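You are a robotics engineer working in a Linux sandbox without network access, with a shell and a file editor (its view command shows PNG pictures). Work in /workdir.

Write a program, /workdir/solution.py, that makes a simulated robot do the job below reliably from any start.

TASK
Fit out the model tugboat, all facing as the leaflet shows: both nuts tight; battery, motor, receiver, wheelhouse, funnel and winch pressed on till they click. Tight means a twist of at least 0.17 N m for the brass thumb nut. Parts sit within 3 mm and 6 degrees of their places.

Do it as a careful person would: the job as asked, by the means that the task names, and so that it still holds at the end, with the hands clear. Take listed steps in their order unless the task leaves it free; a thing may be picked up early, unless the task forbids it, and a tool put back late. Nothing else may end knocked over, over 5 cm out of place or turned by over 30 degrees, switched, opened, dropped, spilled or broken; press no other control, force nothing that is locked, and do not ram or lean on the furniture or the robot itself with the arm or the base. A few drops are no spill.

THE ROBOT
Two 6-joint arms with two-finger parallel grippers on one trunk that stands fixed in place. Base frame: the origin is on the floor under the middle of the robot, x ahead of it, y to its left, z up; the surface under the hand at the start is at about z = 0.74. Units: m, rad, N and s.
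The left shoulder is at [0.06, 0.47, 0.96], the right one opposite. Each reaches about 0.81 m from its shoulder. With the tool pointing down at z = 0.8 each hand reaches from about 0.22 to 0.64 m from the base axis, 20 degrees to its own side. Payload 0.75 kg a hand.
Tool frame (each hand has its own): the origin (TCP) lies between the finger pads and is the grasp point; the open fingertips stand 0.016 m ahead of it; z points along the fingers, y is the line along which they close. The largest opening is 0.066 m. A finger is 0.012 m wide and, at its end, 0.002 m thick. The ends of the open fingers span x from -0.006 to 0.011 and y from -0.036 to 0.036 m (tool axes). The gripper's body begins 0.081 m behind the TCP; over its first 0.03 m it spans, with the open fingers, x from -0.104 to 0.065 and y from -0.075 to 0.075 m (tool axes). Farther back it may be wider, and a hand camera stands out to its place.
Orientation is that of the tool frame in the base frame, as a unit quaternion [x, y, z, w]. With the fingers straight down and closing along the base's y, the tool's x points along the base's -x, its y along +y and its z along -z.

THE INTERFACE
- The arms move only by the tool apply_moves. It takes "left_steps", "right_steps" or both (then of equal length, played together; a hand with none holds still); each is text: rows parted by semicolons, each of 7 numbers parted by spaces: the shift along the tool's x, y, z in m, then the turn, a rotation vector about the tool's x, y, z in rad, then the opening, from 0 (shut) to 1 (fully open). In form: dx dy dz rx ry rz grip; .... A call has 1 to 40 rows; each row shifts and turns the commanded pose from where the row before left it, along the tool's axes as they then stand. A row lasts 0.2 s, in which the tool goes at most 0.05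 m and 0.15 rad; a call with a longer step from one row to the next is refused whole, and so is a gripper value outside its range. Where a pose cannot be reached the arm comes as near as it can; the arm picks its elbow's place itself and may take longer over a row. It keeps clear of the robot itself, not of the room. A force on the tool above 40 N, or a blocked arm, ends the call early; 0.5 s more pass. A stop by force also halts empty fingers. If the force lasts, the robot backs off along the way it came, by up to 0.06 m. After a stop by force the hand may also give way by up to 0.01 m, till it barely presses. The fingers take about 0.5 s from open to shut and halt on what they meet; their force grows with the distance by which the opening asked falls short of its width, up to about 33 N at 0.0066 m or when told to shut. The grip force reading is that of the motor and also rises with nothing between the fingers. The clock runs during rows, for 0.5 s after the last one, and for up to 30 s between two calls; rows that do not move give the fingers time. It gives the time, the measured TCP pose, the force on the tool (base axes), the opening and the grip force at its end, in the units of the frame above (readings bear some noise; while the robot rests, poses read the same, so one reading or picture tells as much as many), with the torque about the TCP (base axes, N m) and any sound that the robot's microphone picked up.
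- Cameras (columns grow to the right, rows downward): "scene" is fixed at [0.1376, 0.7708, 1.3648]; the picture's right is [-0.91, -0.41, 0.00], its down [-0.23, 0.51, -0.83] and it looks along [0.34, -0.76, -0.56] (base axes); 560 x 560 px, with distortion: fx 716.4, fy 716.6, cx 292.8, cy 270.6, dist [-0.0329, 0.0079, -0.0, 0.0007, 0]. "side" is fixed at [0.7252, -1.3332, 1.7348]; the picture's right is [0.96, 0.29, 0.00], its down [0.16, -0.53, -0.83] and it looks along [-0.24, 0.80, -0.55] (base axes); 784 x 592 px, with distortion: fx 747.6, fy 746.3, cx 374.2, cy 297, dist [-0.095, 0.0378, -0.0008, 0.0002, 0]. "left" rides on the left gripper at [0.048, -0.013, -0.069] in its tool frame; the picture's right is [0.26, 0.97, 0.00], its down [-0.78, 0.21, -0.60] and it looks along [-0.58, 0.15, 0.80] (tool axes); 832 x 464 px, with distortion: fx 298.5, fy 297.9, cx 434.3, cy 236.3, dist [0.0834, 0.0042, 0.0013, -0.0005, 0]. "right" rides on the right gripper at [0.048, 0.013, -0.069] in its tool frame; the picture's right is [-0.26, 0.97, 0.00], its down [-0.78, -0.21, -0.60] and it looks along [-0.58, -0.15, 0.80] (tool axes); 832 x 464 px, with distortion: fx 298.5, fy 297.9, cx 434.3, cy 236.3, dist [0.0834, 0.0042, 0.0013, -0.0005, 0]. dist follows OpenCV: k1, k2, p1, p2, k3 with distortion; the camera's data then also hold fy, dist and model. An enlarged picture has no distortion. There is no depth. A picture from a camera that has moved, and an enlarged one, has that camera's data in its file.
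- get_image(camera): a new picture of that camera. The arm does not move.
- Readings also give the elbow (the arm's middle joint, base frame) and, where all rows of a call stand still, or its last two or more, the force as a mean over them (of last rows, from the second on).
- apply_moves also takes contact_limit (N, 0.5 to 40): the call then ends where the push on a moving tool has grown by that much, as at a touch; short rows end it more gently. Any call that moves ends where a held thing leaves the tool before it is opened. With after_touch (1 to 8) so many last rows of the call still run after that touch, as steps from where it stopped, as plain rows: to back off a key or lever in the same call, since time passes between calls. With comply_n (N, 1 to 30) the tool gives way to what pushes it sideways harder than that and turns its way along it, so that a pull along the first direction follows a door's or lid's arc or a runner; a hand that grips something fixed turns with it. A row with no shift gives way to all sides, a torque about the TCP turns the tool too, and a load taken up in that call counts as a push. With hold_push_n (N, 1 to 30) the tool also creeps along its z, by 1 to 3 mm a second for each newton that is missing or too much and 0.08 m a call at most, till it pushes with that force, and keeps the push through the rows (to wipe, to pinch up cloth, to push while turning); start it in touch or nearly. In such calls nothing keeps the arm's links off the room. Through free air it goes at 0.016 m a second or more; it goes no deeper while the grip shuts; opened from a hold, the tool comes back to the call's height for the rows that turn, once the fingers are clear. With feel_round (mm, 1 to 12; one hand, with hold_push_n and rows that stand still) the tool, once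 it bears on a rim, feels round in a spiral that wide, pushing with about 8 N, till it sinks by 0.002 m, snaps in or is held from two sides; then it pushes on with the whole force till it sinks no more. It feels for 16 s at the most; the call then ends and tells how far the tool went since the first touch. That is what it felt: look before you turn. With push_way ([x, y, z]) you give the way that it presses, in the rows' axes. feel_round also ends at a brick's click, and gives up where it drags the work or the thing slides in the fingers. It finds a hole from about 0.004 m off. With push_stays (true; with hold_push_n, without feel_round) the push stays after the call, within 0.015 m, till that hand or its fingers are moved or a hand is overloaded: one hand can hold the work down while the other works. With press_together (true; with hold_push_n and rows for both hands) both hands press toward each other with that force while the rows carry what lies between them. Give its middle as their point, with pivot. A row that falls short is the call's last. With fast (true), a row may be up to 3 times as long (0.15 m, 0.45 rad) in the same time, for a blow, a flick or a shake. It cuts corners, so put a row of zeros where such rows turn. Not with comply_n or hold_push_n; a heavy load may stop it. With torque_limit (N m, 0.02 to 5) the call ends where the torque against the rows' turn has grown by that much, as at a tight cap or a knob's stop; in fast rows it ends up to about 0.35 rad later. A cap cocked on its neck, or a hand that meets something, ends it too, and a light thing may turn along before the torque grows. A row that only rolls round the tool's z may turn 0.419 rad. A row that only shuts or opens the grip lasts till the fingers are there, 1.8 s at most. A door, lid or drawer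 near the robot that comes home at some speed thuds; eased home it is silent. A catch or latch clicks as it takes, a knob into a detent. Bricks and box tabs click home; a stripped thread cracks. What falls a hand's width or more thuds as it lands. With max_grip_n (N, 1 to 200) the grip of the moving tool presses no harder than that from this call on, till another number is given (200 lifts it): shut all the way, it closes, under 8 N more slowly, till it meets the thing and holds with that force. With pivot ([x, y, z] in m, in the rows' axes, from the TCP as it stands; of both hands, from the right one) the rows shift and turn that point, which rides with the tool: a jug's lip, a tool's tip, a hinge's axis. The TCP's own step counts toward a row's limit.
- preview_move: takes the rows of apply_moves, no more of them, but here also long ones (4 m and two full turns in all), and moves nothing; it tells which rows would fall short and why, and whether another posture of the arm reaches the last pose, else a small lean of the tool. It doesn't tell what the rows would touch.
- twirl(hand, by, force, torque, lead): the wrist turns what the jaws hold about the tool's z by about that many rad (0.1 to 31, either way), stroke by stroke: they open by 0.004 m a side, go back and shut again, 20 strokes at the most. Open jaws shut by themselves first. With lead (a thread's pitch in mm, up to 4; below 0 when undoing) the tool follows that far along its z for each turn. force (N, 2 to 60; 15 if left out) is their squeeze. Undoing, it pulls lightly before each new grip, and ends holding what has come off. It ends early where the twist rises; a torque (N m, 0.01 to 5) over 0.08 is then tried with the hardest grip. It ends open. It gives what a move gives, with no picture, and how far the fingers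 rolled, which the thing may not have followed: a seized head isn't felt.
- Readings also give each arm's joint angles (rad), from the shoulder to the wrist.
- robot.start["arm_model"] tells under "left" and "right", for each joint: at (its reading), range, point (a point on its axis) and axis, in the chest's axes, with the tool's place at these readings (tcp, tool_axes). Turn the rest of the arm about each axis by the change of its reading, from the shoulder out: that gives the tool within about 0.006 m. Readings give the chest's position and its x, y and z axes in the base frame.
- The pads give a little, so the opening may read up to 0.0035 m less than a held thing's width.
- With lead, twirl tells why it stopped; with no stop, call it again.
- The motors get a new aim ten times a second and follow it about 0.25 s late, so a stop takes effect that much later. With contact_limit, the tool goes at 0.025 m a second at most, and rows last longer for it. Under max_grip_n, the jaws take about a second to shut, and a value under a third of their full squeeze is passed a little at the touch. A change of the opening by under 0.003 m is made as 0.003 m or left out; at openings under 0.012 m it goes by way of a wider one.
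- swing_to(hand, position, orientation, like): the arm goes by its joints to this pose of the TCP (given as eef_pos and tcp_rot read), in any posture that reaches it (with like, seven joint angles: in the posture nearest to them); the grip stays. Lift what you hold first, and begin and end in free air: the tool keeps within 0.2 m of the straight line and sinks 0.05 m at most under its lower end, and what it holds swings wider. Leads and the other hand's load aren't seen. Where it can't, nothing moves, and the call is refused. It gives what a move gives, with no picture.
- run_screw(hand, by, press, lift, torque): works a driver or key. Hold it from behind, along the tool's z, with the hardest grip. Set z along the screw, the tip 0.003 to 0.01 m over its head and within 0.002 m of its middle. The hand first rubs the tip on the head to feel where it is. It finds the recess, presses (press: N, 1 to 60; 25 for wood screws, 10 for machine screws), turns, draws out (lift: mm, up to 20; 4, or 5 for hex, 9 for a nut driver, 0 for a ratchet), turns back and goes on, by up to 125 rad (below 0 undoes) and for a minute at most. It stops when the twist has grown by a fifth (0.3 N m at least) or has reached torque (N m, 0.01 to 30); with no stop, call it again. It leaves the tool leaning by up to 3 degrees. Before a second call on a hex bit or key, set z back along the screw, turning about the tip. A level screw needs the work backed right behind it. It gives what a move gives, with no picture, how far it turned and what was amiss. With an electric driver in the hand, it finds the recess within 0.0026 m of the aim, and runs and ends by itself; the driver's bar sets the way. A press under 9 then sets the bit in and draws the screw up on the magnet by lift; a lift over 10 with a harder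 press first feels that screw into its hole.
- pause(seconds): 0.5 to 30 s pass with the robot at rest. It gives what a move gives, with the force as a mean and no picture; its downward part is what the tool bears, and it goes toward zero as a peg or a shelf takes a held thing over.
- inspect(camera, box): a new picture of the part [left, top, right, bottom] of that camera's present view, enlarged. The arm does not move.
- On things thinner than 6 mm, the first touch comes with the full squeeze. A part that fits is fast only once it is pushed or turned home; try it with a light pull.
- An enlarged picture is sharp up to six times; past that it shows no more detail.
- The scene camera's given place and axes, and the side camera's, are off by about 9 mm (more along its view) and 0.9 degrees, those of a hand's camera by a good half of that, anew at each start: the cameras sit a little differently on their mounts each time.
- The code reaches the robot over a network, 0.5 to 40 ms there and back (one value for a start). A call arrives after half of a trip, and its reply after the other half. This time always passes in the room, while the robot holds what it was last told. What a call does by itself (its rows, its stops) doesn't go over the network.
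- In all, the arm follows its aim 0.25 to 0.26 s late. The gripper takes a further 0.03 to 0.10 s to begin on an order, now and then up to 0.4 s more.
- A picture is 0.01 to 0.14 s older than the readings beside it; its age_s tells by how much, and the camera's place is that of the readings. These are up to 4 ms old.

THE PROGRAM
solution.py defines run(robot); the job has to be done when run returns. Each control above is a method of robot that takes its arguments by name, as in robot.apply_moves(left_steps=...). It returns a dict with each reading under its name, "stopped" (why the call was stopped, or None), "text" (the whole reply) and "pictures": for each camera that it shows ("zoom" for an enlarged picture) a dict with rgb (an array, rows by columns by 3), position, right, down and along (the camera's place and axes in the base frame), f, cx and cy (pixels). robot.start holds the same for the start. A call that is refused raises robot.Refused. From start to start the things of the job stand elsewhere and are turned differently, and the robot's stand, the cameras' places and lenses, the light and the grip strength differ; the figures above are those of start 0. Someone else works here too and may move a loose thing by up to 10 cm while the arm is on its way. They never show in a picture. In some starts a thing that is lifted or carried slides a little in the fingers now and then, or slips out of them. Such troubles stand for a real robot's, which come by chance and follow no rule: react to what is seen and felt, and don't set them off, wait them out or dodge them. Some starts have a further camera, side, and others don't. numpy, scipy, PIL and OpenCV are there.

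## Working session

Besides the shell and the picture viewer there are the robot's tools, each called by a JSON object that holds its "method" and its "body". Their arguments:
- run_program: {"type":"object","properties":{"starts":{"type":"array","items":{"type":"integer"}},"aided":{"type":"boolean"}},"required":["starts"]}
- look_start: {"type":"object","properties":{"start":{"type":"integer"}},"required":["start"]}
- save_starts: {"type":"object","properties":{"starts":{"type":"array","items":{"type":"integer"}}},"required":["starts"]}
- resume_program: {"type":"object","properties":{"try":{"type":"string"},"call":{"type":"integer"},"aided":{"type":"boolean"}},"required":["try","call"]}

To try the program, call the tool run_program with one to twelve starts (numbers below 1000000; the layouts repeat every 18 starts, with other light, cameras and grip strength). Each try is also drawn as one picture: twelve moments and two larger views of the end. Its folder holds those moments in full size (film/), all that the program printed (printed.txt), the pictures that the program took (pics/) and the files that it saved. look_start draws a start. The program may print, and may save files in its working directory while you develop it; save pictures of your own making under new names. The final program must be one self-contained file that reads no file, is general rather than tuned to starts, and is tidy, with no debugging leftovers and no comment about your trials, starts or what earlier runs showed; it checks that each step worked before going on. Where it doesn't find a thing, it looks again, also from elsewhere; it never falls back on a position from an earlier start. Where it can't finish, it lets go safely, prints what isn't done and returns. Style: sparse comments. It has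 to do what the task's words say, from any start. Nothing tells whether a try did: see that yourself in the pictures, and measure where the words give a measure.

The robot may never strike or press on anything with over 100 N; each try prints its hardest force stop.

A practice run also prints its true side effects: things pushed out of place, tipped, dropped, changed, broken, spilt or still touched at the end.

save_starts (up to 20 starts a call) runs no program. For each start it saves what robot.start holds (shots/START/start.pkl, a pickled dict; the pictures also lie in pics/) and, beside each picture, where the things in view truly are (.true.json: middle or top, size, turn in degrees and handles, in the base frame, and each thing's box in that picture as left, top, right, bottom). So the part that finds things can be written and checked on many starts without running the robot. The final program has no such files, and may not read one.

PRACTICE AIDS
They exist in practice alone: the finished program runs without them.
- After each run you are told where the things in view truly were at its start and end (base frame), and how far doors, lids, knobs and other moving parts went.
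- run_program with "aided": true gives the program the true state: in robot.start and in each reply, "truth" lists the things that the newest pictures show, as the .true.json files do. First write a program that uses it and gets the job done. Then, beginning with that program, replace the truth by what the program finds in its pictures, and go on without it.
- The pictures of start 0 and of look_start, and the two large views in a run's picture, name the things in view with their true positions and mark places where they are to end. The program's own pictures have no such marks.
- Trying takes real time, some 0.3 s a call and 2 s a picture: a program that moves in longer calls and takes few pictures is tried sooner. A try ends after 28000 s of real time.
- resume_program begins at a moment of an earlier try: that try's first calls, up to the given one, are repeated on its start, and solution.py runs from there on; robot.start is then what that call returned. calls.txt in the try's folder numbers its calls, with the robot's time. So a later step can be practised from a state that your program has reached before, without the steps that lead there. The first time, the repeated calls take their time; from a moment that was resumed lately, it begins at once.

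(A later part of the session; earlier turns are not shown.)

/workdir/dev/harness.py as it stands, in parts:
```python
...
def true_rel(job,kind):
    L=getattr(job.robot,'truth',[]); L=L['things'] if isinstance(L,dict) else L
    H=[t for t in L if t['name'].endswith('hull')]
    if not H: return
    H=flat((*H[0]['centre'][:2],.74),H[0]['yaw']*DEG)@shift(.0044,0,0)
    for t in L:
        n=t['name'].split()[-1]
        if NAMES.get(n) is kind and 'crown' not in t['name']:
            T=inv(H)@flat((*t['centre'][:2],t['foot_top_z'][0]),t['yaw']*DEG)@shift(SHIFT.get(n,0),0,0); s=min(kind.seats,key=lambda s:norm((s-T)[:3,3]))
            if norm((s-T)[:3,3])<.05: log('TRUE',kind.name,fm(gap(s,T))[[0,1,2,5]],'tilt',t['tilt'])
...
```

{"method": "run_program", "body": {"starts": [38,40,41,48,49,51,36,37], "aided": false}}

```text
start 38: the program crashed; ended at 295 s after 134 calls; force stops 0; side effects: none; picture: runs/044_start38/film.png
truly, at the start (base frame, m): open tugboat hull middle [0.519, 0.167, 0.788], turned -88.0 degrees; green tugboat deck middle [0.357, 0.159, 0.754], turned -88.0 degrees; blue rudder servo middle [0.523, -0.207, 0.754], turned -27.0 degrees; ballast bar middle [0.591, -0.237, 0.748], turned -35.0 degrees; ballast bar middle [0.63, 0.138, 0.748], turned 61.0 degrees; yellow battery pack middle [0.614, 0.386, 0.754], turned -76.0 degrees; drive motor middle [0.49, 0.41, 0.755], turned -5.0 degrees; red radio receiver middle [0.659, 0.218, 0.748], turned 153.0 degrees; brass thumb nut middle [0.663, -0.062, 0.748], turned -127.0 degrees; brass thumb nut middle [0.405, -0.087, 0.748], turned -17.0 degrees; white wheelhouse middle [0.349, 0.406, 0.762], turned 152.0 degrees; orange funnel middle [0.641, 0.078, 0.761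], turned -70.0 degrees; towing winch middle [0.383, -0.238, 0.753], turned -174.0 degrees; capstan drum middle [0.493, -0.29, 0.778], turned -90.0 degrees; brass crown nut middle [0.363, -0.48, 0.748], turned 90.0 degrees; planked capstan base middle [0.503, -0.45, 0.798], turned -90.0 degrees
truly, at the end (base frame, m): open tugboat hull middle [0.431, 0.168, 0.788], turned -86.0 degrees; green tugboat deck middle [0.305, 0.106, 0.754], turned -88.0 degrees; blue rudder servo middle [0.523, -0.207, 0.754], turned -27.0 degrees; ballast bar middle [0.591, -0.237, 0.748], turned -35.0 degrees; ballast bar middle [0.463, 0.194, 0.786], turned 94.0 degrees; yellow battery pack middle [0.614, 0.386, 0.754], turned -76.0 degrees; drive motor middle [0.49, 0.41, 0.755], turned -5.0 degrees; red radio receiver middle [0.659, 0.218, 0.748], turned 153.0 degrees; brass thumb nut middle [0.663, -0.062, 0.748], turned -127.0 degrees; brass thumb nut middle [0.405, -0.087, 0.748], turned -17.0 degrees; white wheelhouse middle [0.349, 0.406, 0.762], turned 152.0 degrees; orange funnel middle [0.641, 0.078, 0.761], turned -70.0 degrees; towing winch middle [0.383, -0.238, 0.753], turned -174.0 degrees; brass crown nut middle [0.363, -0.48, 0.748], turned 90.0 degrees; capstan bar middle [0.398, -0.675, 0.757], turned -88.0 degrees; tugboat leaflet middle [0.823, 0.226, 0.873], turned -93.0 degrees
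Traceback (most recent call last):
  File "solution.py", line 6, in run
    try: steps(job,KINDS)
         ~~~~~^^^^^^^^^^^
  File "/workdir/dev/harness.py", line 72, in steps
    log('=====',kind.name,'call',job.robot.n,'t',round(time.time()-T0)); job.fit(kind,k); true_rel(job,kind); save(job,f'done_{job.robot.n}')
                                                                                          ~~~~~~~~^^^^^^^^^^
  File "/workdir/dev/harness.py", line 61, in true_rel
    H=[t for t in L if t['name'].endswith('hull')]
                  ^
TypeError: 'function' object is not iterable

start 40: the program crashed; ended at 317 s after 141 calls; force stops 0; side effects: none; picture: runs/044_start40/film.png
truly, at the start (base frame, m): open tugboat hull middle [0.483, 0.145, 0.788], turned -89.0 degrees; green tugboat deck middle [0.314, 0.12, 0.754], turned -96.0 degrees; blue rudder servo middle [0.577, -0.004, 0.754], turned -99.0 degrees; ballast bar middle [0.495, -0.081, 0.748], turned -131.0 degrees; ballast bar middle [0.59, 0.069, 0.748], turned -133.0 degrees; yellow battery pack middle [0.486, 0.38, 0.754], turned -109.0 degrees; drive motor middle [0.591, 0.203, 0.755], turned 117.0 degrees; red radio receiver middle [0.422, 0.349, 0.748], turned 94.0 degrees; brass thumb nut middle [0.306, -0.163, 0.748], turned -49.0 degrees; brass thumb nut middle [0.592, -0.123, 0.748], turned 141.0 degrees; white wheelhouse middle [0.299, 0.364, 0.762], turned -95.0 degrees; orange funnel middle [0.591, -0.066, 0.761], turned -119.0 degrees; towing winch middle [0.567, -0.245, 0.753], turned -166.0 degrees; capstan drum middle [0.443, -0.29, 0.778], turned -90.0 degrees; planked capstan base middle [0.453, -0.45, 0.798], turned -90.0 degrees; brass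 crown nut middle [0.313, -0.48, 0.748], turned 90.0 degrees
truly, at the end (base frame, m): open tugboat hull middle [0.385, 0.149, 0.788], turned -86.0 degrees; green tugboat deck middle [0.259, 0.121, 0.754], turned -89.0 degrees; blue rudder servo middle [0.577, -0.004, 0.754], turned -99.0 degrees; ballast bar middle [0.495, -0.081, 0.748], turned -131.0 degrees; ballast bar middle [0.418, 0.175, 0.786], turned -86.0 degrees; yellow battery pack middle [0.486, 0.38, 0.754], turned -109.0 degrees; drive motor middle [0.591, 0.203, 0.755], turned 117.0 degrees; red radio receiver middle [0.422, 0.349, 0.748], turned 94.0 degrees; brass thumb nut middle [0.306, -0.163, 0.748], turned -49.0 degrees; brass thumb nut middle [0.592, -0.123, 0.748], turned 141.0 degrees; white wheelhouse middle [0.299, 0.364, 0.762], turned -95.0 degrees; orange funnel middle [0.591, -0.066, 0.761], turned -119.0 degrees; towing winch middle [0.567, -0.245, 0.753], turned -166.0 degrees; brass crown nut middle [0.313, -0.48, 0.748], turned 90.0 degrees; planked capstan base middle [0.453, -0.45, 0.798], turned -90.0 degrees; capstan bar middle [0.348, -0.675, 0.757], turned -88.0 degrees
Traceback (most recent call last):
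  File "solution.py", line 6, in run
    try: steps(job,KINDS)
         ~~~~~^^^^^^^^^^^
  File "/workdir/dev/harness.py", line 72, in steps
    log('=====',kind.name,'call',job.robot.n,'t',round(time.time()-T0)); job.fit(kind,k); true_rel(job,kind); save(job,f'done_{job.robot.n}')
                                                                                          ~~~~~~~~^^^^^^^^^^
  File "/workdir/dev/harness.py", line 61, in true_rel
    H=[t for t in L if t['name'].endswith('hull')]
                  ^
TypeError: 'function' object is not iterable

start 41: the program crashed; ended at 300 s after 146 calls; force stops 0; side effects: none; picture: runs/044_start41/film.png
truly, at the start (base frame, m): open tugboat hull middle [0.474, 0.096, 0.788], turned -94.0 degrees; green tugboat deck middle [0.299, 0.121, 0.754], turned -90.0 degrees; blue rudder servo middle [0.365, -0.274, 0.754], turned -8.0 degrees; ballast bar middle [0.617, -0.104, 0.748], turned 56.0 degrees; ballast bar middle [0.584, -0.019, 0.748], turned -73.0 degrees; yellow battery pack middle [0.607, 0.152, 0.754], turned -121.0 degrees; drive motor middle [0.524, 0.364, 0.755], turned -67.0 degrees; red radio receiver middle [0.614, 0.331, 0.748], turned -11.0 degrees; brass thumb nut middle [0.563, -0.23, 0.748], turned -55.0 degrees; brass thumb nut middle [0.335, -0.135, 0.748], turned -30.0 degrees; white wheelhouse middle [0.391, 0.352, 0.762], turned -69.0 degrees; orange funnel middle [0.269, -0.158, 0.761], turned 133.0 degrees; towing winch middle [0.518, -0.132, 0.753], turned 74.0 degrees; capstan drum middle [0.443, -0.34, 0.778], turned -90.0 degrees
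truly, at the end (base frame, m): open tugboat hull middle [0.387, 0.101, 0.788], turned -91.0 degrees; green tugboat deck middle [0.254, 0.124, 0.754], turned -89.0 degrees; blue rudder servo middle [0.365, -0.274, 0.754], turned -8.0 degrees; ballast bar middle [0.421, 0.123, 0.786], turned -91.0 degrees; ballast bar middle [0.584, -0.019, 0.748], turned -73.0 degrees; yellow battery pack middle [0.607, 0.152, 0.754], turned -121.0 degrees; drive motor middle [0.524, 0.364, 0.755], turned -67.0 degrees; red radio receiver middle [0.614, 0.331, 0.748], turned -11.0 degrees; brass thumb nut middle [0.563, -0.23, 0.748], turned -55.0 degrees; brass thumb nut middle [0.335, -0.135, 0.748], turned -30.0 degrees; white wheelhouse middle [0.391, 0.352, 0.762], turned -69.0 degrees; orange funnel middle [0.269, -0.158, 0.761], turned 133.0 degrees; towing winch middle [0.518, -0.132, 0.753], turned 74.0 degrees; brass crown nut middle [0.313, -0.53, 0.748], turned 90.0 degrees; planked capstan base middle [0.453, -0.5, 0.798], turned -90.0 degrees; capstan drum middle [0.443, -0.34, 0.778], turned -90.0 degrees
Traceback (most recent call last):
  File "solution.py", line 6, in run
    try: steps(job,KINDS)
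         ~~~~~^^^^^^^^^^^
  File "/workdir/dev/harness.py", line 72, in steps
    log('=====',kind.name,'call',job.robot.n,'t',round(time.time()-T0)); job.fit(kind,k); true_rel(job,kind); save(job,f'done_{job.robot.n}')
                                                                                          ~~~~~~~~^^^^^^^^^^
  File "/workdir/dev/harness.py", line 61, in true_rel
    H=[t for t in L if t['name'].endswith('hull')]
                  ^
TypeError: 'function' object is not iterable

start 48: the program crashed; ended at 369 s after 179 calls; force stops 0; side effects: none; picture: runs/044_start48/film.png
truly, at the start (base frame, m): open tugboat hull middle [0.468, 0.062, 0.788], turned -92.0 degrees; green tugboat deck middle [0.287, 0.06, 0.754], turned -89.0 degrees; blue rudder servo middle [0.566, -0.092, 0.754], turned 7.0 degrees; ballast bar middle [0.463, -0.201, 0.748], turned 94.0 degrees; ballast bar middle [0.398, -0.157, 0.748], turned -149.0 degrees; yellow battery pack middle [0.319, 0.269, 0.754], turned 89.0 degrees; drive motor middle [0.571, 0.282, 0.755], turned -112.0 degrees; red radio receiver middle [0.449, 0.29, 0.748], turned -84.0 degrees; brass thumb nut middle [0.721, -0.176, 0.748], turned 77.0 degrees; brass thumb nut middle [0.254, -0.213, 0.748], turned -165.0 degrees; white wheelhouse middle [0.576, 0.179, 0.762], turned 9.0 degrees; orange funnel middle [0.575, -0.035, 0.761], turned 177.0 degrees; towing winch middle [0.409, -0.238, 0.753], turned 175.0 degrees; capstan drum middle [0.443, -0.39, 0.778], turned -90.0 degrees; tugboat leaflet middle [0.748, 0.111, 0.873], turned -92.0 degrees; planked capstan base middle [0.453, -0.55, 0.798], turned -90.0 degrees
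truly, at the end (base frame, m): open tugboat hull middle [0.385, 0.066, 0.788], turned -89.0 degrees; green tugboat deck middle [0.251, 0.061, 0.754], turned -89.0 degrees; blue rudder servo middle [0.566, -0.092, 0.754], turned 7.0 degrees; ballast bar middle [0.418, 0.09, 0.786], turned -89.0 degrees; ballast bar middle [0.398, -0.157, 0.748], turned -149.0 degrees; yellow battery pack middle [0.319, 0.269, 0.754], turned 89.0 degrees; drive motor middle [0.571, 0.282, 0.755], turned -112.0 degrees; red radio receiver middle [0.449, 0.29, 0.748], turned -84.0 degrees; brass thumb nut middle [0.721, -0.176, 0.748], turned 77.0 degrees; brass thumb nut middle [0.254, -0.213, 0.748], turned -165.0 degrees; white wheelhouse middle [0.576, 0.179, 0.762], turned 9.0 degrees; orange funnel middle [0.575, -0.035, 0.761], turned 177.0 degrees; towing winch middle [0.409, -0.238, 0.753], turned 175.0 degrees; brass crown nut middle [0.313, -0.58, 0.748], turned 90.0 degrees; capstan drum middle [0.443, -0.39, 0.778], turned -90.0 degrees; tugboat leaflet middle [0.748, 0.111, 0.873], turned -92.0 degrees
Traceback (most recent call last):
  File "solution.py", line 6, in run
    try: steps(job,KINDS)
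         ~~~~~^^^^^^^^^^^
  File "/workdir/dev/harness.py", line 72, in steps
    log('=====',kind.name,'call',job.robot.n,'t',round(time.time()-T0)); job.fit(kind,k); true_rel(job,kind); save(job,f'done_{job.robot.n}')
                                                                                          ~~~~~~~~^^^^^^^^^^
  File "/workdir/dev/harness.py", line 61, in true_rel
    H=[t for t in L if t['name'].endswith('hull')]
                  ^
TypeError: 'function' object is not iterable

start 49: the program crashed; ended at 280 s after 126 calls; force stops 0; side effects: none; picture: runs/044_start49/film.png
truly, at the start (base frame, m): open tugboat hull middle [0.426, 0.137, 0.788], turned -90.0 degrees; green tugboat deck middle [0.28, 0.097, 0.754], turned -91.0 degrees; blue rudder servo middle [0.312, -0.185, 0.754], turned 143.0 degrees; ballast bar middle [0.317, -0.132, 0.748], turned 75.0 degrees; ballast bar middle [0.542, 0.139, 0.748], turned 132.0 degrees; yellow battery pack middle [0.533, 0.283, 0.754], turned 156.0 degrees; drive motor middle [0.404, 0.346, 0.755], turned -18.0 degrees; red radio receiver middle [0.54, 0.064, 0.748], turned 90.0 degrees; brass thumb nut middle [0.389, -0.102, 0.748], turned 37.0 degrees; brass thumb nut middle [0.564, 0.013, 0.748], turned -115.0 degrees; white wheelhouse middle [0.307, 0.342, 0.762], turned 22.0 degrees; orange funnel middle [0.534, -0.161, 0.761], turned 120.0 degrees; towing winch middle [0.381, -0.268, 0.753], turned 133.0 degrees; capstan drum middle [0.393, -0.34, 0.778], turned -90.0 degrees
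truly, at the end (base frame, m): open tugboat hull middle [0.376, 0.141, 0.788], turned -87.0 degrees; green tugboat deck middle [0.249, 0.096, 0.754], turned -90.0 degrees; blue rudder servo middle [0.312, -0.185, 0.754], turned 143.0 degrees; ballast bar middle [0.317, -0.132, 0.748], turned 75.0 degrees; ballast bar middle [0.408, 0.166, 0.786], turned -87.0 degrees; yellow battery pack middle [0.533, 0.283, 0.754], turned 156.0 degrees; drive motor middle [0.404, 0.346, 0.755], turned -18.0 degrees; red radio receiver middle [0.54, 0.064, 0.748], turned 90.0 degrees; brass thumb nut middle [0.389, -0.102, 0.748], turned 37.0 degrees; brass thumb nut middle [0.564, 0.013, 0.748], turned -115.0 degrees; white wheelhouse middle [0.307, 0.342, 0.762], turned 22.0 degrees; orange funnel middle [0.534, -0.161, 0.761], turned 120.0 degrees; towing winch middle [0.381, -0.268, 0.753], turned 133.0 degrees; brass crown nut middle [0.263, -0.53, 0.748], turned 90.0 degrees; planked capstan base middle [0.403, -0.5, 0.798], turned -90.0 degrees; tugboat leaflet middle [0.71, 0.158, 0.873], turned -93.0 degrees
Traceback (most recent call last):
  File "solution.py", line 6, in run
    try: steps(job,KINDS)
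         ~~~~~^^^^^^^^^^^
  File "/workdir/dev/harness.py", line 72, in steps
    log('=====',kind.name,'call',job.robot.n,'t',round(time.time()-T0)); job.fit(kind,k); true_rel(job,kind); save(job,f'done_{job.robot.n}')
                                                                                          ~~~~~~~~^^^^^^^^^^
  File "/workdir/dev/harness.py", line 61, in true_rel
    H=[t for t in L if t['name'].endswith('hull')]
                  ^
TypeError: 'function' object is not iterable

start 51: the program crashed; ended at 286 s after 133 calls; force stops 0; side effects: none; picture: runs/044_start51/film.png
truly, at the start (base frame, m): open tugboat hull middle [0.469, 0.096, 0.788], turned -92.0 degrees; green tugboat deck middle [0.304, 0.028, 0.754], turned 96.0 degrees; blue rudder servo middle [0.582, 0.137, 0.754], turned -80.0 degrees; ballast bar middle [0.495, -0.108, 0.748], turned -46.0 degrees; ballast bar middle [0.607, -0.077, 0.748], turned -45.0 degrees; yellow battery pack middle [0.356, 0.317, 0.754], turned -55.0 degrees; drive motor middle [0.455, 0.321, 0.755], turned -121.0 degrees; red radio receiver middle [0.258, 0.261, 0.748], turned -153.0 degrees; brass thumb nut middle [0.374, -0.267, 0.748], turned 69.0 degrees; brass thumb nut middle [0.442, -0.268, 0.748], turned -133.0 degrees; white wheelhouse middle [0.594, 0.209, 0.762], turned -61.0 degrees; orange funnel middle [0.558, -0.284, 0.761], turned -160.0 degrees; towing winch middle [0.346, -0.186, 0.753], turned -36.0 degrees; capstan drum middle [0.443, -0.39, 0.778], turned -90.0 degrees
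truly, at the end (base frame, m): open tugboat hull middle [0.386, 0.098, 0.788], turned -90.0 degrees; green tugboat deck middle [0.252, 0.029, 0.754], turned 88.0 degrees; blue rudder servo middle [0.582, 0.137, 0.754], turned -80.0 degrees; ballast bar middle [0.495, -0.108, 0.748], turned -46.0 degrees; ballast bar middle [0.42, 0.121, 0.786], turned 90.0 degrees; yellow battery pack middle [0.356, 0.317, 0.754], turned -55.0 degrees; drive motor middle [0.455, 0.321, 0.755], turned -121.0 degrees; red radio receiver middle [0.258, 0.261, 0.748], turned -153.0 degrees; brass thumb nut middle [0.374, -0.267, 0.748], turned 69.0 degrees; brass thumb nut middle [0.442, -0.268, 0.748], turned -133.0 degrees; white wheelhouse middle [0.594, 0.209, 0.762], turned -61.0 degrees; orange funnel middle [0.558, -0.284, 0.761], turned -160.0 degrees; towing winch middle [0.346, -0.186, 0.753], turned -36.0 degrees; brass crown nut middle [0.313, -0.58, 0.748], turned 90.0 degrees; capstan drum middle [0.443, -0.39, 0.778], turned -90.0 degrees; planked capstan base middle [0.453, -0.55, 0.798], turned -90.0 degrees
Traceback (most recent call last):
  File "solution.py", line 6, in run
    try: steps(job,KINDS)
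         ~~~~~^^^^^^^^^^^
  File "/workdir/dev/harness.py", line 72, in steps
    log('=====',kind.name,'call',job.robot.n,'t',round(time.time()-T0)); job.fit(kind,k); true_rel(job,kind); save(job,f'done_{job.robot.n}')
                                                                                          ~~~~~~~~^^^^^^^^^^
  File "/workdir/dev/harness.py", line 61, in true_rel
    H=[t for t in L if t['name'].endswith('hull')]
                  ^
TypeError: 'function' object is not iterable

start 36: the program crashed; ended at 298 s after 142 calls; force stops 0; side effects: none; picture: runs/044_start36/film.png
truly, at the start (base frame, m): open tugboat hull middle [0.473, 0.038, 0.788], turned -96.0 degrees; green tugboat deck middle [0.31, 0.04, 0.754], turned -94.0 degrees; blue rudder servo middle [0.564, -0.174, 0.754], turned 40.0 degrees; ballast bar middle [0.611, -0.144, 0.748], turned -109.0 degrees; ballast bar middle [0.428, -0.24, 0.748], turned 72.0 degrees; yellow battery pack middle [0.284, 0.266, 0.754], turned 176.0 degrees; drive motor middle [0.604, 0.227, 0.755], turned 147.0 degrees; red radio receiver middle [0.525, 0.272, 0.748], turned 34.0 degrees; brass thumb nut middle [0.47, -0.18, 0.748], turned 79.0 degrees; brass thumb nut middle [0.254, -0.175, 0.748], turned 144.0 degrees; white wheelhouse middle [0.377, 0.323, 0.762], turned -44.0 degrees; orange funnel middle [0.591, -0.271, 0.761], turned 119.0 degrees; towing winch middle [0.536, -0.233, 0.753], turned 12.0 degrees; capstan drum middle [0.443, -0.39, 0.778], turned -90.0 degrees; planked capstan base middle [0.453, -0.55, 0.798], turned -90.0 degrees; brass crown nut middle [0.313, -0.58, 0.748], turned 90.0 degrees
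truly, at the end (base frame, m): open tugboat hull middle [0.388, 0.041, 0.788], turned -92.0 degrees; green tugboat deck middle [0.255, 0.04, 0.754], turned -94.0 degrees; blue rudder servo middle [0.564, -0.174, 0.754], turned 40.0 degrees; ballast bar middle [0.424, 0.063, 0.786], turned -92.0 degrees; ballast bar middle [0.428, -0.24, 0.748], turned 72.0 degrees; yellow battery pack middle [0.284, 0.266, 0.754], turned 176.0 degrees; drive motor middle [0.604, 0.227, 0.755], turned 147.0 degrees; red radio receiver middle [0.525, 0.272, 0.748], turned 34.0 degrees; brass thumb nut middle [0.47, -0.18, 0.748], turned 79.0 degrees; brass thumb nut middle [0.254, -0.175, 0.748], turned 144.0 degrees; white wheelhouse middle [0.377, 0.323, 0.762], turned -44.0 degrees; orange funnel middle [0.591, -0.271, 0.761], turned 119.0 degrees; towing winch middle [0.536, -0.233, 0.753], turned 12.0 degrees; brass crown nut middle [0.313, -0.58, 0.748], turned 90.0 degrees; capstan drum middle [0.443, -0.39, 0.778], turned -90.0 degrees; planked capstan base middle [0.453, -0.55, 0.798], turned -90.0 degrees
Traceback (most recent call last):
  File "solution.py", line 6, in run
    try: steps(job,KINDS)
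         ~~~~~^^^^^^^^^^^
  File "/workdir/dev/harness.py", line 72, in steps
    log('=====',kind.name,'call',job.robot.n,'t',round(time.time()-T0)); job.fit(kind,k); true_rel(job,kind); save(job,f'done_{job.robot.n}')
                                                                                          ~~~~~~~~^^^^^^^^^^
  File "/workdir/dev/harness.py", line 61, in true_rel
    H=[t for t in L if t['name'].endswith('hull')]
                  ^
TypeError: 'function' object is not iterable

start 37: the program crashed; ended at 304 s after 149 calls; force stops 0; side effects: none; picture: runs/044_start37/film.png
truly, at the start (base frame, m): open tugboat hull middle [0.462, 0.078, 0.788], turned -91.0 degrees; green tugboat deck middle [0.281, 0.069, 0.754], turned -91.0 degrees; blue rudder servo middle [0.715, -0.284, 0.754], turned -17.0 degrees; ballast bar middle [0.569, 0.021, 0.748], turned 86.0 degrees; ballast bar middle [0.585, -0.119, 0.748], turned -122.0 degrees; yellow battery pack middle [0.33, 0.319, 0.754], turned 71.0 degrees; drive motor middle [0.439, 0.293, 0.755], turned -103.0 degrees; red radio receiver middle [0.611, 0.111, 0.748], turned 9.0 degrees; brass thumb nut middle [0.627, -0.216, 0.748], turned -80.0 degrees; brass thumb nut middle [0.362, -0.268, 0.748], turned -23.0 degrees; white wheelhouse middle [0.572, 0.32, 0.762], turned 18.0 degrees; orange funnel middle [0.409, -0.175, 0.761], turned -108.0 degrees; towing winch middle [0.54, -0.221, 0.753], turned 11.0 degrees; capstan drum middle [0.443, -0.39, 0.778], turned -90.0 degrees
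truly, at the end (base frame, m): open tugboat hull middle [0.391, 0.086, 0.788], turned -87.0 degrees; green tugboat deck middle [0.259, 0.068, 0.754], turned -90.0 degrees; blue rudder servo middle [0.715, -0.284, 0.754], turned -17.0 degrees; ballast bar middle [0.569, 0.021, 0.748], turned 86.0 degrees; ballast bar middle [0.424, 0.111, 0.786], turned 93.0 degrees; yellow battery pack middle [0.33, 0.319, 0.754], turned 71.0 degrees; drive motor middle [0.439, 0.293, 0.755], turned -103.0 degrees; red radio receiver middle [0.611, 0.111, 0.748], turned 9.0 degrees; brass thumb nut middle [0.627, -0.216, 0.748], turned -80.0 degrees; brass thumb nut middle [0.362, -0.268, 0.748], turned -23.0 degrees; white wheelhouse middle [0.572, 0.32, 0.762], turned 18.0 degrees; orange funnel middle [0.409, -0.175, 0.761], turned -108.0 degrees; towing winch middle [0.54, -0.221, 0.753], turned 11.0 degrees; brass crown nut middle [0.313, -0.58, 0.748], turned 90.0 degrees; capstan drum middle [0.443, -0.39, 0.778], turned -90.0 degrees; planked capstan base middle [0.453, -0.55, 0.798], turned -90.0 degrees
Traceback (most recent call last):
  File "solution.py", line 6, in run
    try: steps(job,KINDS)
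         ~~~~~^^^^^^^^^^^
  File "/workdir/dev/harness.py", line 72, in steps
    log('=====',kind.name,'call',job.robot.n,'t',round(time.time()-T0)); job.fit(kind,k); true_rel(job,kind); save(job,f'done_{job.robot.n}')
                                                                                          ~~~~~~~~^^^^^^^^^^
  File "/workdir/dev/harness.py", line 61, in true_rel
    H=[t for t in L if t['name'].endswith('hull')]
                  ^
TypeError: 'function' object is not iterable
```

```bash
cd /workdir; sed -i "s/L=getattr(job.robot,'truth',\[\])/L=job.robot.__dict__.get('truth',[])/" dev/harness.py; grep -n "'truth'" dev/harness.py | cut -c1-120
```

```text
24:            extra=[l for l in r.get('text','').split('\n') if 'out of reach' in l or not l.startswith(('left','right'
26:            if name=='get_image' and 'truth' in r: s.truth=r['truth']
60:    L=job.robot.__dict__.get('truth',[]); L=L['things'] if isinstance(L,dict) else L
75:    L=job.robot.__dict__.get('truth',[]); return L['things'] if isinstance(L,dict) else L
```

{"method": "run_program", "body": {"starts": [56,58,59,66,67,69,54,55], "aided": false}}

```text
start 56: the program ran to its end; ended at 1540 s after 760 calls; force stops 0; side effects: none; picture: runs/045_start56/film.png
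truly, at the start (base frame, m): open tugboat hull middle [0.519, 0.167, 0.788], turned -88.0 degrees; green tugboat deck middle [0.357, 0.159, 0.754], turned -88.0 degrees; blue rudder servo middle [0.523, -0.207, 0.754], turned -27.0 degrees; ballast bar middle [0.591, -0.237, 0.748], turned -35.0 degrees; ballast bar middle [0.63, 0.138, 0.748], turned 61.0 degrees; yellow battery pack middle [0.614, 0.386, 0.754], turned -76.0 degrees; drive motor middle [0.49, 0.41, 0.755], turned -5.0 degrees; red radio receiver middle [0.659, 0.218, 0.748], turned 153.0 degrees; brass thumb nut middle [0.663, -0.062, 0.748], turned -127.0 degrees; brass thumb nut middle [0.405, -0.087, 0.748], turned -17.0 degrees; white wheelhouse middle [0.349, 0.406, 0.762], turned 152.0 degrees; orange funnel middle [0.641, 0.078, 0.761], turned -70.0 degrees; towing winch middle [0.383, -0.238, 0.753], turned -174.0 degrees; capstan drum middle [0.493, -0.29, 0.778], turned -90.0 degrees
truly, at the end (base frame, m): open tugboat hull middle [0.422, 0.173, 0.788], turned -91.0 degrees; green tugboat deck middle [0.422, 0.173, 0.836], turned -91.0 degrees; blue rudder servo middle [0.44, 0.073, 0.792], turned -91.0 degrees; ballast bar middle [0.388, 0.197, 0.786], turned -91.0 degrees; ballast bar middle [0.456, 0.195, 0.786], turned 89.0 degrees; yellow battery pack middle [0.422, 0.205, 0.793], turned -91.0 degrees; drive motor middle [0.421, 0.125, 0.793], turned -91.0 degrees; red radio receiver middle [0.423, 0.259, 0.786], turned -91.0 degrees; brass thumb nut middle [0.423, 0.293, 0.834], turned -105.0 degrees; brass thumb nut middle [0.42, 0.043, 0.834], turned -52.0 degrees; white wheelhouse middle [0.422, 0.22, 0.866], turned -91.0 degrees; orange funnel middle [0.421, 0.166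, 0.865], turned -102.0 degrees; towing winch middle [0.42, 0.12, 0.857], turned -91.0 degrees; brass crown nut middle [0.363, -0.48, 0.748], turned 90.0 degrees; capstan bar middle [0.398, -0.675, 0.757], turned -88.0 degrees; capstan bar middle [0.44, -0.675, 0.757], turned -93.0 degrees
undone []

start 58: the program ran to its end; ended at 1580 s after 744 calls; force stops 0; side effects: none; picture: runs/045_start58/film.png
truly, at the start (base frame, m): open tugboat hull middle [0.483, 0.145, 0.788], turned -89.0 degrees; green tugboat deck middle [0.314, 0.12, 0.754], turned -96.0 degrees; blue rudder servo middle [0.577, -0.004, 0.754], turned -99.0 degrees; ballast bar middle [0.495, -0.081, 0.748], turned -131.0 degrees; ballast bar middle [0.59, 0.069, 0.748], turned -133.0 degrees; yellow battery pack middle [0.486, 0.38, 0.754], turned -109.0 degrees; drive motor middle [0.591, 0.203, 0.755], turned 117.0 degrees; red radio receiver middle [0.422, 0.349, 0.748], turned 94.0 degrees; brass thumb nut middle [0.306, -0.163, 0.748], turned -49.0 degrees; brass thumb nut middle [0.592, -0.123, 0.748], turned 141.0 degrees; white wheelhouse middle [0.299, 0.364, 0.762], turned -95.0 degrees; orange funnel middle [0.591, -0.066, 0.761], turned -119.0 degrees; towing winch middle [0.567, -0.245, 0.753], turned -166.0 degrees; capstan drum middle [0.443, -0.29, 0.778], turned -90.0 degrees; planked capstan base middle [0.453, -0.45, 0.798], turned -90.0 degrees; brass crown nut middle [0.313, -0.48, 0.748], turned 90.0 degrees
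truly, at the end (base frame, m): open tugboat hull middle [0.397, 0.152, 0.788], turned -87.0 degrees; green tugboat deck middle [0.398, 0.152, 0.836], turned -87.0 degrees; blue rudder servo middle [0.423, 0.054, 0.792], turned -87.0 degrees; ballast bar middle [0.362, 0.173, 0.786], turned -87.0 degrees; ballast bar middle [0.43, 0.177, 0.786], turned -87.0 degrees; yellow battery pack middle [0.396, 0.184, 0.793], turned -87.0 degrees; drive motor middle [0.4, 0.104, 0.793], turned -87.0 degrees; red radio receiver middle [0.392, 0.238, 0.786], turned -87.0 degrees; brass thumb nut middle [0.405, 0.023, 0.834], turned -79.0 degrees; brass thumb nut middle [0.39, 0.272, 0.834], turned -69.0 degrees; white wheelhouse middle [0.395, 0.198, 0.866], turned -87.0 degrees; orange funnel middle [0.398, 0.144, 0.865], turned -176.0 degrees; towing winch middle [0.401, 0.099, 0.857], turned -87.0 degrees; brass crown nut middle [0.313, -0.48, 0.748], turned 90.0 degrees; planked capstan base middle [0.453, -0.45, 0.798], turned -90.0 degrees; capstan bar middle [0.348, -0.675, 0.757], turned -88.0 degrees
undone []

start 59: the program ran to its end; ended at 1631 s after 799 calls; force stops 0; side effects: none; picture: runs/045_start59/film.png
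truly, at the start (base frame, m): open tugboat hull middle [0.474, 0.096, 0.788], turned -94.0 degrees; green tugboat deck middle [0.299, 0.121, 0.754], turned -90.0 degrees; blue rudder servo middle [0.365, -0.274, 0.754], turned -8.0 degrees; ballast bar middle [0.617, -0.105, 0.748], turned 56.0 degrees; ballast bar middle [0.584, -0.02, 0.748], turned -73.0 degrees; yellow battery pack middle [0.607, 0.152, 0.754], turned -121.0 degrees; drive motor middle [0.524, 0.364, 0.755], turned -67.0 degrees; red radio receiver middle [0.615, 0.331, 0.748], turned -11.0 degrees; brass thumb nut middle [0.563, -0.231, 0.748], turned -55.0 degrees; brass thumb nut middle [0.335, -0.135, 0.748], turned -30.0 degrees; white wheelhouse middle [0.391, 0.352, 0.762], turned -69.0 degrees; orange funnel middle [0.269, -0.159, 0.761], turned 133.0 degrees; towing winch middle [0.518, -0.132, 0.753], turned 74.0 degrees; capstan drum middle [0.443, -0.34, 0.778], turned -90.0 degrees
truly, at the end (base frame, m): open tugboat hull middle [0.378, 0.105, 0.788], turned -89.0 degrees; green tugboat deck middle [0.377, 0.105, 0.836], turned -89.0 degrees; blue rudder servo middle [0.4, 0.006, 0.792], turned -89.0 degrees; ballast bar middle [0.411, 0.129, 0.786], turned -89.0 degrees; ballast bar middle [0.344, 0.127, 0.786], turned -89.0 degrees; yellow battery pack middle [0.377, 0.137, 0.793], turned -89.0 degrees; drive motor middle [0.379, 0.057, 0.793], turned -89.0 degrees; red radio receiver middle [0.376, 0.191, 0.786], turned 91.0 degrees; brass thumb nut middle [0.381, -0.025, 0.834], turned -27.0 degrees; brass thumb nut middle [0.375, 0.225, 0.834], turned 120.0 degrees; white wheelhouse middle [0.376, 0.152, 0.866], turned -88.0 degrees; orange funnel middle [0.377, 0.098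, 0.865], turned 34.0 degrees; towing winch middle [0.379, 0.052, 0.857], turned 91.0 degrees; brass crown nut middle [0.313, -0.53, 0.748], turned 90.0 degrees; planked capstan base middle [0.453, -0.5, 0.798], turned -90.0 degrees; capstan drum middle [0.443, -0.34, 0.778], turned -90.0 degrees
undone []

start 66: the program ran to its end; ended at 1439 s after 706 calls; force stops 0; side effects: none; picture: runs/045_start66/film.png
truly, at the start (base frame, m): open tugboat hull middle [0.468, 0.062, 0.788], turned -92.0 degrees; green tugboat deck middle [0.287, 0.06, 0.754], turned -89.0 degrees; blue rudder servo middle [0.566, -0.092, 0.754], turned 7.0 degrees; ballast bar middle [0.463, -0.201, 0.748], turned 94.0 degrees; ballast bar middle [0.398, -0.157, 0.748], turned -149.0 degrees; yellow battery pack middle [0.319, 0.269, 0.754], turned 89.0 degrees; drive motor middle [0.571, 0.282, 0.755], turned -112.0 degrees; red radio receiver middle [0.449, 0.29, 0.748], turned -84.0 degrees; brass thumb nut middle [0.721, -0.176, 0.748], turned 77.0 degrees; brass thumb nut middle [0.254, -0.213, 0.748], turned -165.0 degrees; white wheelhouse middle [0.576, 0.179, 0.762], turned 9.0 degrees; orange funnel middle [0.575, -0.035, 0.761], turned 177.0 degrees; towing winch middle [0.409, -0.238, 0.753], turned 175.0 degrees; capstan drum middle [0.443, -0.39, 0.778], turned -90.0 degrees
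truly, at the end (base frame, m): open tugboat hull middle [0.389, 0.071, 0.788], turned -88.0 degrees; green tugboat deck middle [0.39, 0.072, 0.836], turned -88.0 degrees; blue rudder servo middle [0.413, -0.027, 0.792], turned -88.0 degrees; ballast bar middle [0.422, 0.096, 0.786], turned -88.0 degrees; ballast bar middle [0.354, 0.094, 0.786], turned -88.0 degrees; yellow battery pack middle [0.387, 0.104, 0.793], turned -88.0 degrees; drive motor middle [0.391, 0.023, 0.793], turned -88.0 degrees; brass thumb nut middle [0.384, 0.192, 0.834], turned -170.0 degrees; brass thumb nut middle [0.394, -0.058, 0.834], turned 79.0 degrees; white wheelhouse middle [0.388, 0.119, 0.866], turned -88.0 degrees; orange funnel middle [0.39, 0.065, 0.865], turned -44.0 degrees; towing winch middle [0.392, 0.019, 0.857], turned -88.0 degrees; brass crown nut middle [0.313, -0.58, 0.748], turned 90.0 degrees; capstan drum middle [0.443, -0.39, 0.778], turned -90.0 degrees; planked capstan base middle [0.453, -0.55, 0.798], turned -90.0 degrees; capstan bar middle [0.348, -0.775, 0.757], turned -88.0 degrees
undone []

start 67: the program ran to its end; ended at 1528 s after 737 calls; force stops 0; side effects: none; picture: runs/045_start67/film.png
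truly, at the start (base frame, m): open tugboat hull middle [0.426, 0.137, 0.788], turned -90.0 degrees; green tugboat deck middle [0.28, 0.097, 0.754], turned -91.0 degrees; blue rudder servo middle [0.312, -0.185, 0.754], turned 143.0 degrees; ballast bar middle [0.317, -0.132, 0.748], turned 75.0 degrees; ballast bar middle [0.542, 0.139, 0.748], turned 132.0 degrees; yellow battery pack middle [0.533, 0.283, 0.754], turned 156.0 degrees; drive motor middle [0.404, 0.346, 0.755], turned -18.0 degrees; red radio receiver middle [0.54, 0.064, 0.748], turned 90.0 degrees; brass thumb nut middle [0.389, -0.102, 0.748], turned 37.0 degrees; brass thumb nut middle [0.564, 0.013, 0.748], turned -115.0 degrees; white wheelhouse middle [0.307, 0.342, 0.762], turned 22.0 degrees; orange funnel middle [0.534, -0.161, 0.761], turned 120.0 degrees; towing winch middle [0.381, -0.268, 0.753], turned 133.0 degrees; capstan drum middle [0.393, -0.34, 0.778], turned -90.0 degrees
truly, at the end (base frame, m): open tugboat hull middle [0.369, 0.145, 0.788], turned -85.0 degrees; green tugboat deck middle [0.37, 0.146, 0.836], turned -85.0 degrees; blue rudder servo middle [0.398, 0.048, 0.792], turned -85.0 degrees; ballast bar middle [0.334, 0.166, 0.786], turned -85.0 degrees; ballast bar middle [0.402, 0.172, 0.786], turned 95.0 degrees; yellow battery pack middle [0.367, 0.178, 0.793], turned -86.0 degrees; drive motor middle [0.373, 0.098, 0.793], turned -85.0 degrees; red radio receiver middle [0.363, 0.232, 0.786], turned -87.0 degrees; brass thumb nut middle [0.38, 0.016, 0.834], turned 75.0 degrees; brass thumb nut middle [0.36, 0.266, 0.834], turned -14.0 degrees; white wheelhouse middle [0.366, 0.192, 0.866], turned -85.0 degrees; orange funnel middle [0.371, 0.138, 0.865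], turned -10.0 degrees; towing winch middle [0.374, 0.092, 0.857], turned -85.0 degrees; brass crown nut middle [0.263, -0.53, 0.748], turned 90.0 degrees; planked capstan base middle [0.403, -0.5, 0.798], turned -90.0 degrees; capstan drum middle [0.393, -0.34, 0.778], turned -90.0 degrees
undone []

start 69: the program ran to its end; ended at 1305 s after 654 calls; force stops 0; side effects: none; picture: runs/045_start69/film.png
truly, at the start (base frame, m): open tugboat hull middle [0.469, 0.096, 0.788], turned -92.0 degrees; green tugboat deck middle [0.304, 0.028, 0.754], turned 96.0 degrees; blue rudder servo middle [0.582, 0.137, 0.754], turned -80.0 degrees; ballast bar middle [0.495, -0.109, 0.748], turned -46.0 degrees; ballast bar middle [0.607, -0.077, 0.748], turned -45.0 degrees; yellow battery pack middle [0.356, 0.317, 0.754], turned -55.0 degrees; drive motor middle [0.455, 0.321, 0.755], turned -121.0 degrees; red radio receiver middle [0.258, 0.261, 0.748], turned -153.0 degrees; brass thumb nut middle [0.374, -0.267, 0.748], turned 69.0 degrees; brass thumb nut middle [0.442, -0.268, 0.748], turned -133.0 degrees; white wheelhouse middle [0.594, 0.209, 0.762], turned -61.0 degrees; orange funnel middle [0.558, -0.284, 0.761], turned -160.0 degrees; towing winch middle [0.346, -0.187, 0.753], turned -36.0 degrees; capstan drum middle [0.443, -0.39, 0.778], turned -90.0 degrees
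truly, at the end (base frame, m): open tugboat hull middle [0.386, 0.104, 0.788], turned -89.0 degrees; green tugboat deck middle [0.387, 0.104, 0.836], turned -89.0 degrees; blue rudder servo middle [0.408, 0.005, 0.792], turned -89.0 degrees; ballast bar middle [0.42, 0.128, 0.786], turned 91.0 degrees; yellow battery pack middle [0.386, 0.137, 0.793], turned -89.0 degrees; drive motor middle [0.387, 0.056, 0.793], turned -89.0 degrees; red radio receiver middle [0.385, 0.191, 0.786], turned 91.0 degrees; brass thumb nut middle [0.389, -0.025, 0.834], turned -67.0 degrees; brass thumb nut middle [0.384, 0.225, 0.834], turned 15.0 degrees; white wheelhouse middle [0.386, 0.151, 0.866], turned -89.0 degrees; orange funnel middle [0.387, 0.097, 0.865], turned 78.0 degrees; towing winch middle [0.388, 0.051, 0.857], turned -89.0 degrees; brass crown nut middle [0.313, -0.58, 0.748], turned 90.0 degrees; capstan drum middle [0.443, -0.39, 0.778], turned -90.0 degrees; planked capstan base middle [0.453, -0.55, 0.798], turned -90.0 degrees; capstan bar middle [0.348, -0.775, 0.757], turned -88.0 degrees
undone []

start 54: the program ran to its end; ended at 1464 s after 702 calls; force stops 0; side effects: none; picture: runs/045_start54/film.png
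truly, at the start (base frame, m): open tugboat hull middle [0.473, 0.038, 0.788], turned -96.0 degrees; green tugboat deck middle [0.31, 0.04, 0.754], turned -94.0 degrees; blue rudder servo middle [0.564, -0.174, 0.754], turned 40.0 degrees; ballast bar middle [0.611, -0.144, 0.748], turned -109.0 degrees; ballast bar middle [0.428, -0.24, 0.748], turned 72.0 degrees; yellow battery pack middle [0.284, 0.266, 0.754], turned 176.0 degrees; drive motor middle [0.604, 0.227, 0.755], turned 147.0 degrees; red radio receiver middle [0.525, 0.272, 0.748], turned 34.0 degrees; brass thumb nut middle [0.47, -0.18, 0.748], turned 79.0 degrees; brass thumb nut middle [0.254, -0.175, 0.748], turned 144.0 degrees; white wheelhouse middle [0.377, 0.323, 0.762], turned -44.0 degrees; orange funnel middle [0.591, -0.271, 0.761], turned 119.0 degrees; towing winch middle [0.536, -0.233, 0.753], turned 12.0 degrees; capstan drum middle [0.443, -0.39, 0.778], turned -90.0 degrees
truly, at the end (base frame, m): open tugboat hull middle [0.385, 0.048, 0.788], turned -91.0 degrees; green tugboat deck middle [0.386, 0.048, 0.836], turned -91.0 degrees; blue rudder servo middle [0.404, -0.052, 0.792], turned -91.0 degrees; ballast bar middle [0.42, 0.07, 0.786], turned 89.0 degrees; ballast bar middle [0.352, 0.072, 0.786], turned -91.0 degrees; yellow battery pack middle [0.386, 0.08, 0.793], turned -91.0 degrees; drive motor middle [0.385, 0.0, 0.793], turned -91.0 degrees; red radio receiver middle [0.387, 0.134, 0.786], turned 89.0 degrees; brass thumb nut middle [0.383, -0.082, 0.834], turned 90.0 degrees; brass thumb nut middle [0.387, 0.168, 0.834], turned 70.0 degrees; white wheelhouse middle [0.386, 0.094, 0.866], turned -91.0 degrees; orange funnel middle [0.386, 0.04, 0.865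], turned -167.0 degrees; towing winch middle [0.385, -0.006, 0.857], turned 89.0 degrees; brass crown nut middle [0.313, -0.58, 0.748], turned 90.0 degrees; capstan drum middle [0.443, -0.39, 0.778], turned -90.0 degrees; planked capstan base middle [0.453, -0.55, 0.798], turned -90.0 degrees
undone []

start 55: the program ran to its end; ended at 1607 s after 807 calls; force stops 0; side effects: none; picture: runs/045_start55/film.png
truly, at the start (base frame, m): open tugboat hull middle [0.462, 0.078, 0.788], turned -91.0 degrees; green tugboat deck middle [0.281, 0.068, 0.754], turned -91.0 degrees; blue rudder servo middle [0.715, -0.284, 0.754], turned -17.0 degrees; ballast bar middle [0.569, 0.021, 0.748], turned 86.0 degrees; ballast bar middle [0.585, -0.12, 0.748], turned -122.0 degrees; yellow battery pack middle [0.33, 0.319, 0.754], turned 71.0 degrees; drive motor middle [0.439, 0.293, 0.755], turned -103.0 degrees; red radio receiver middle [0.611, 0.111, 0.748], turned 9.0 degrees; brass thumb nut middle [0.627, -0.216, 0.748], turned -80.0 degrees; brass thumb nut middle [0.362, -0.268, 0.748], turned -23.0 degrees; white wheelhouse middle [0.572, 0.319, 0.762], turned 18.0 degrees; orange funnel middle [0.409, -0.175, 0.761], turned -108.0 degrees; towing winch middle [0.54, -0.221, 0.753], turned 11.0 degrees; capstan drum middle [0.443, -0.39, 0.778], turned -90.0 degrees
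truly, at the end (base frame, m): open tugboat hull middle [0.39, 0.087, 0.788], turned -86.0 degrees; green tugboat deck middle [0.391, 0.087, 0.836], turned -86.0 degrees; blue rudder servo middle [0.416, -0.011, 0.792], turned -86.0 degrees; ballast bar middle [0.355, 0.109, 0.786], turned 93.0 degrees; ballast bar middle [0.422, 0.113, 0.786], turned -87.0 degrees; yellow battery pack middle [0.388, 0.12, 0.793], turned -87.0 degrees; drive motor middle [0.393, 0.04, 0.793], turned -86.0 degrees; red radio receiver middle [0.385, 0.174, 0.786], turned 94.0 degrees; brass thumb nut middle [0.383, 0.208, 0.834], turned -111.0 degrees; brass thumb nut middle [0.398, -0.042, 0.834], turned 34.0 degrees; white wheelhouse middle [0.388, 0.134, 0.866], turned -86.0 degrees; orange funnel middle [0.391, 0.08, 0.865], turned 142.0 degrees; towing winch middle [0.394, 0.034, 0.857], turned 94.0 degrees; brass crown nut middle [0.313, -0.58, 0.748], turned 90.0 degrees; capstan drum middle [0.443, -0.39, 0.778], turned -90.0 degrees; planked capstan base middle [0.453, -0.55, 0.798], turned -90.0 degrees
undone []
```

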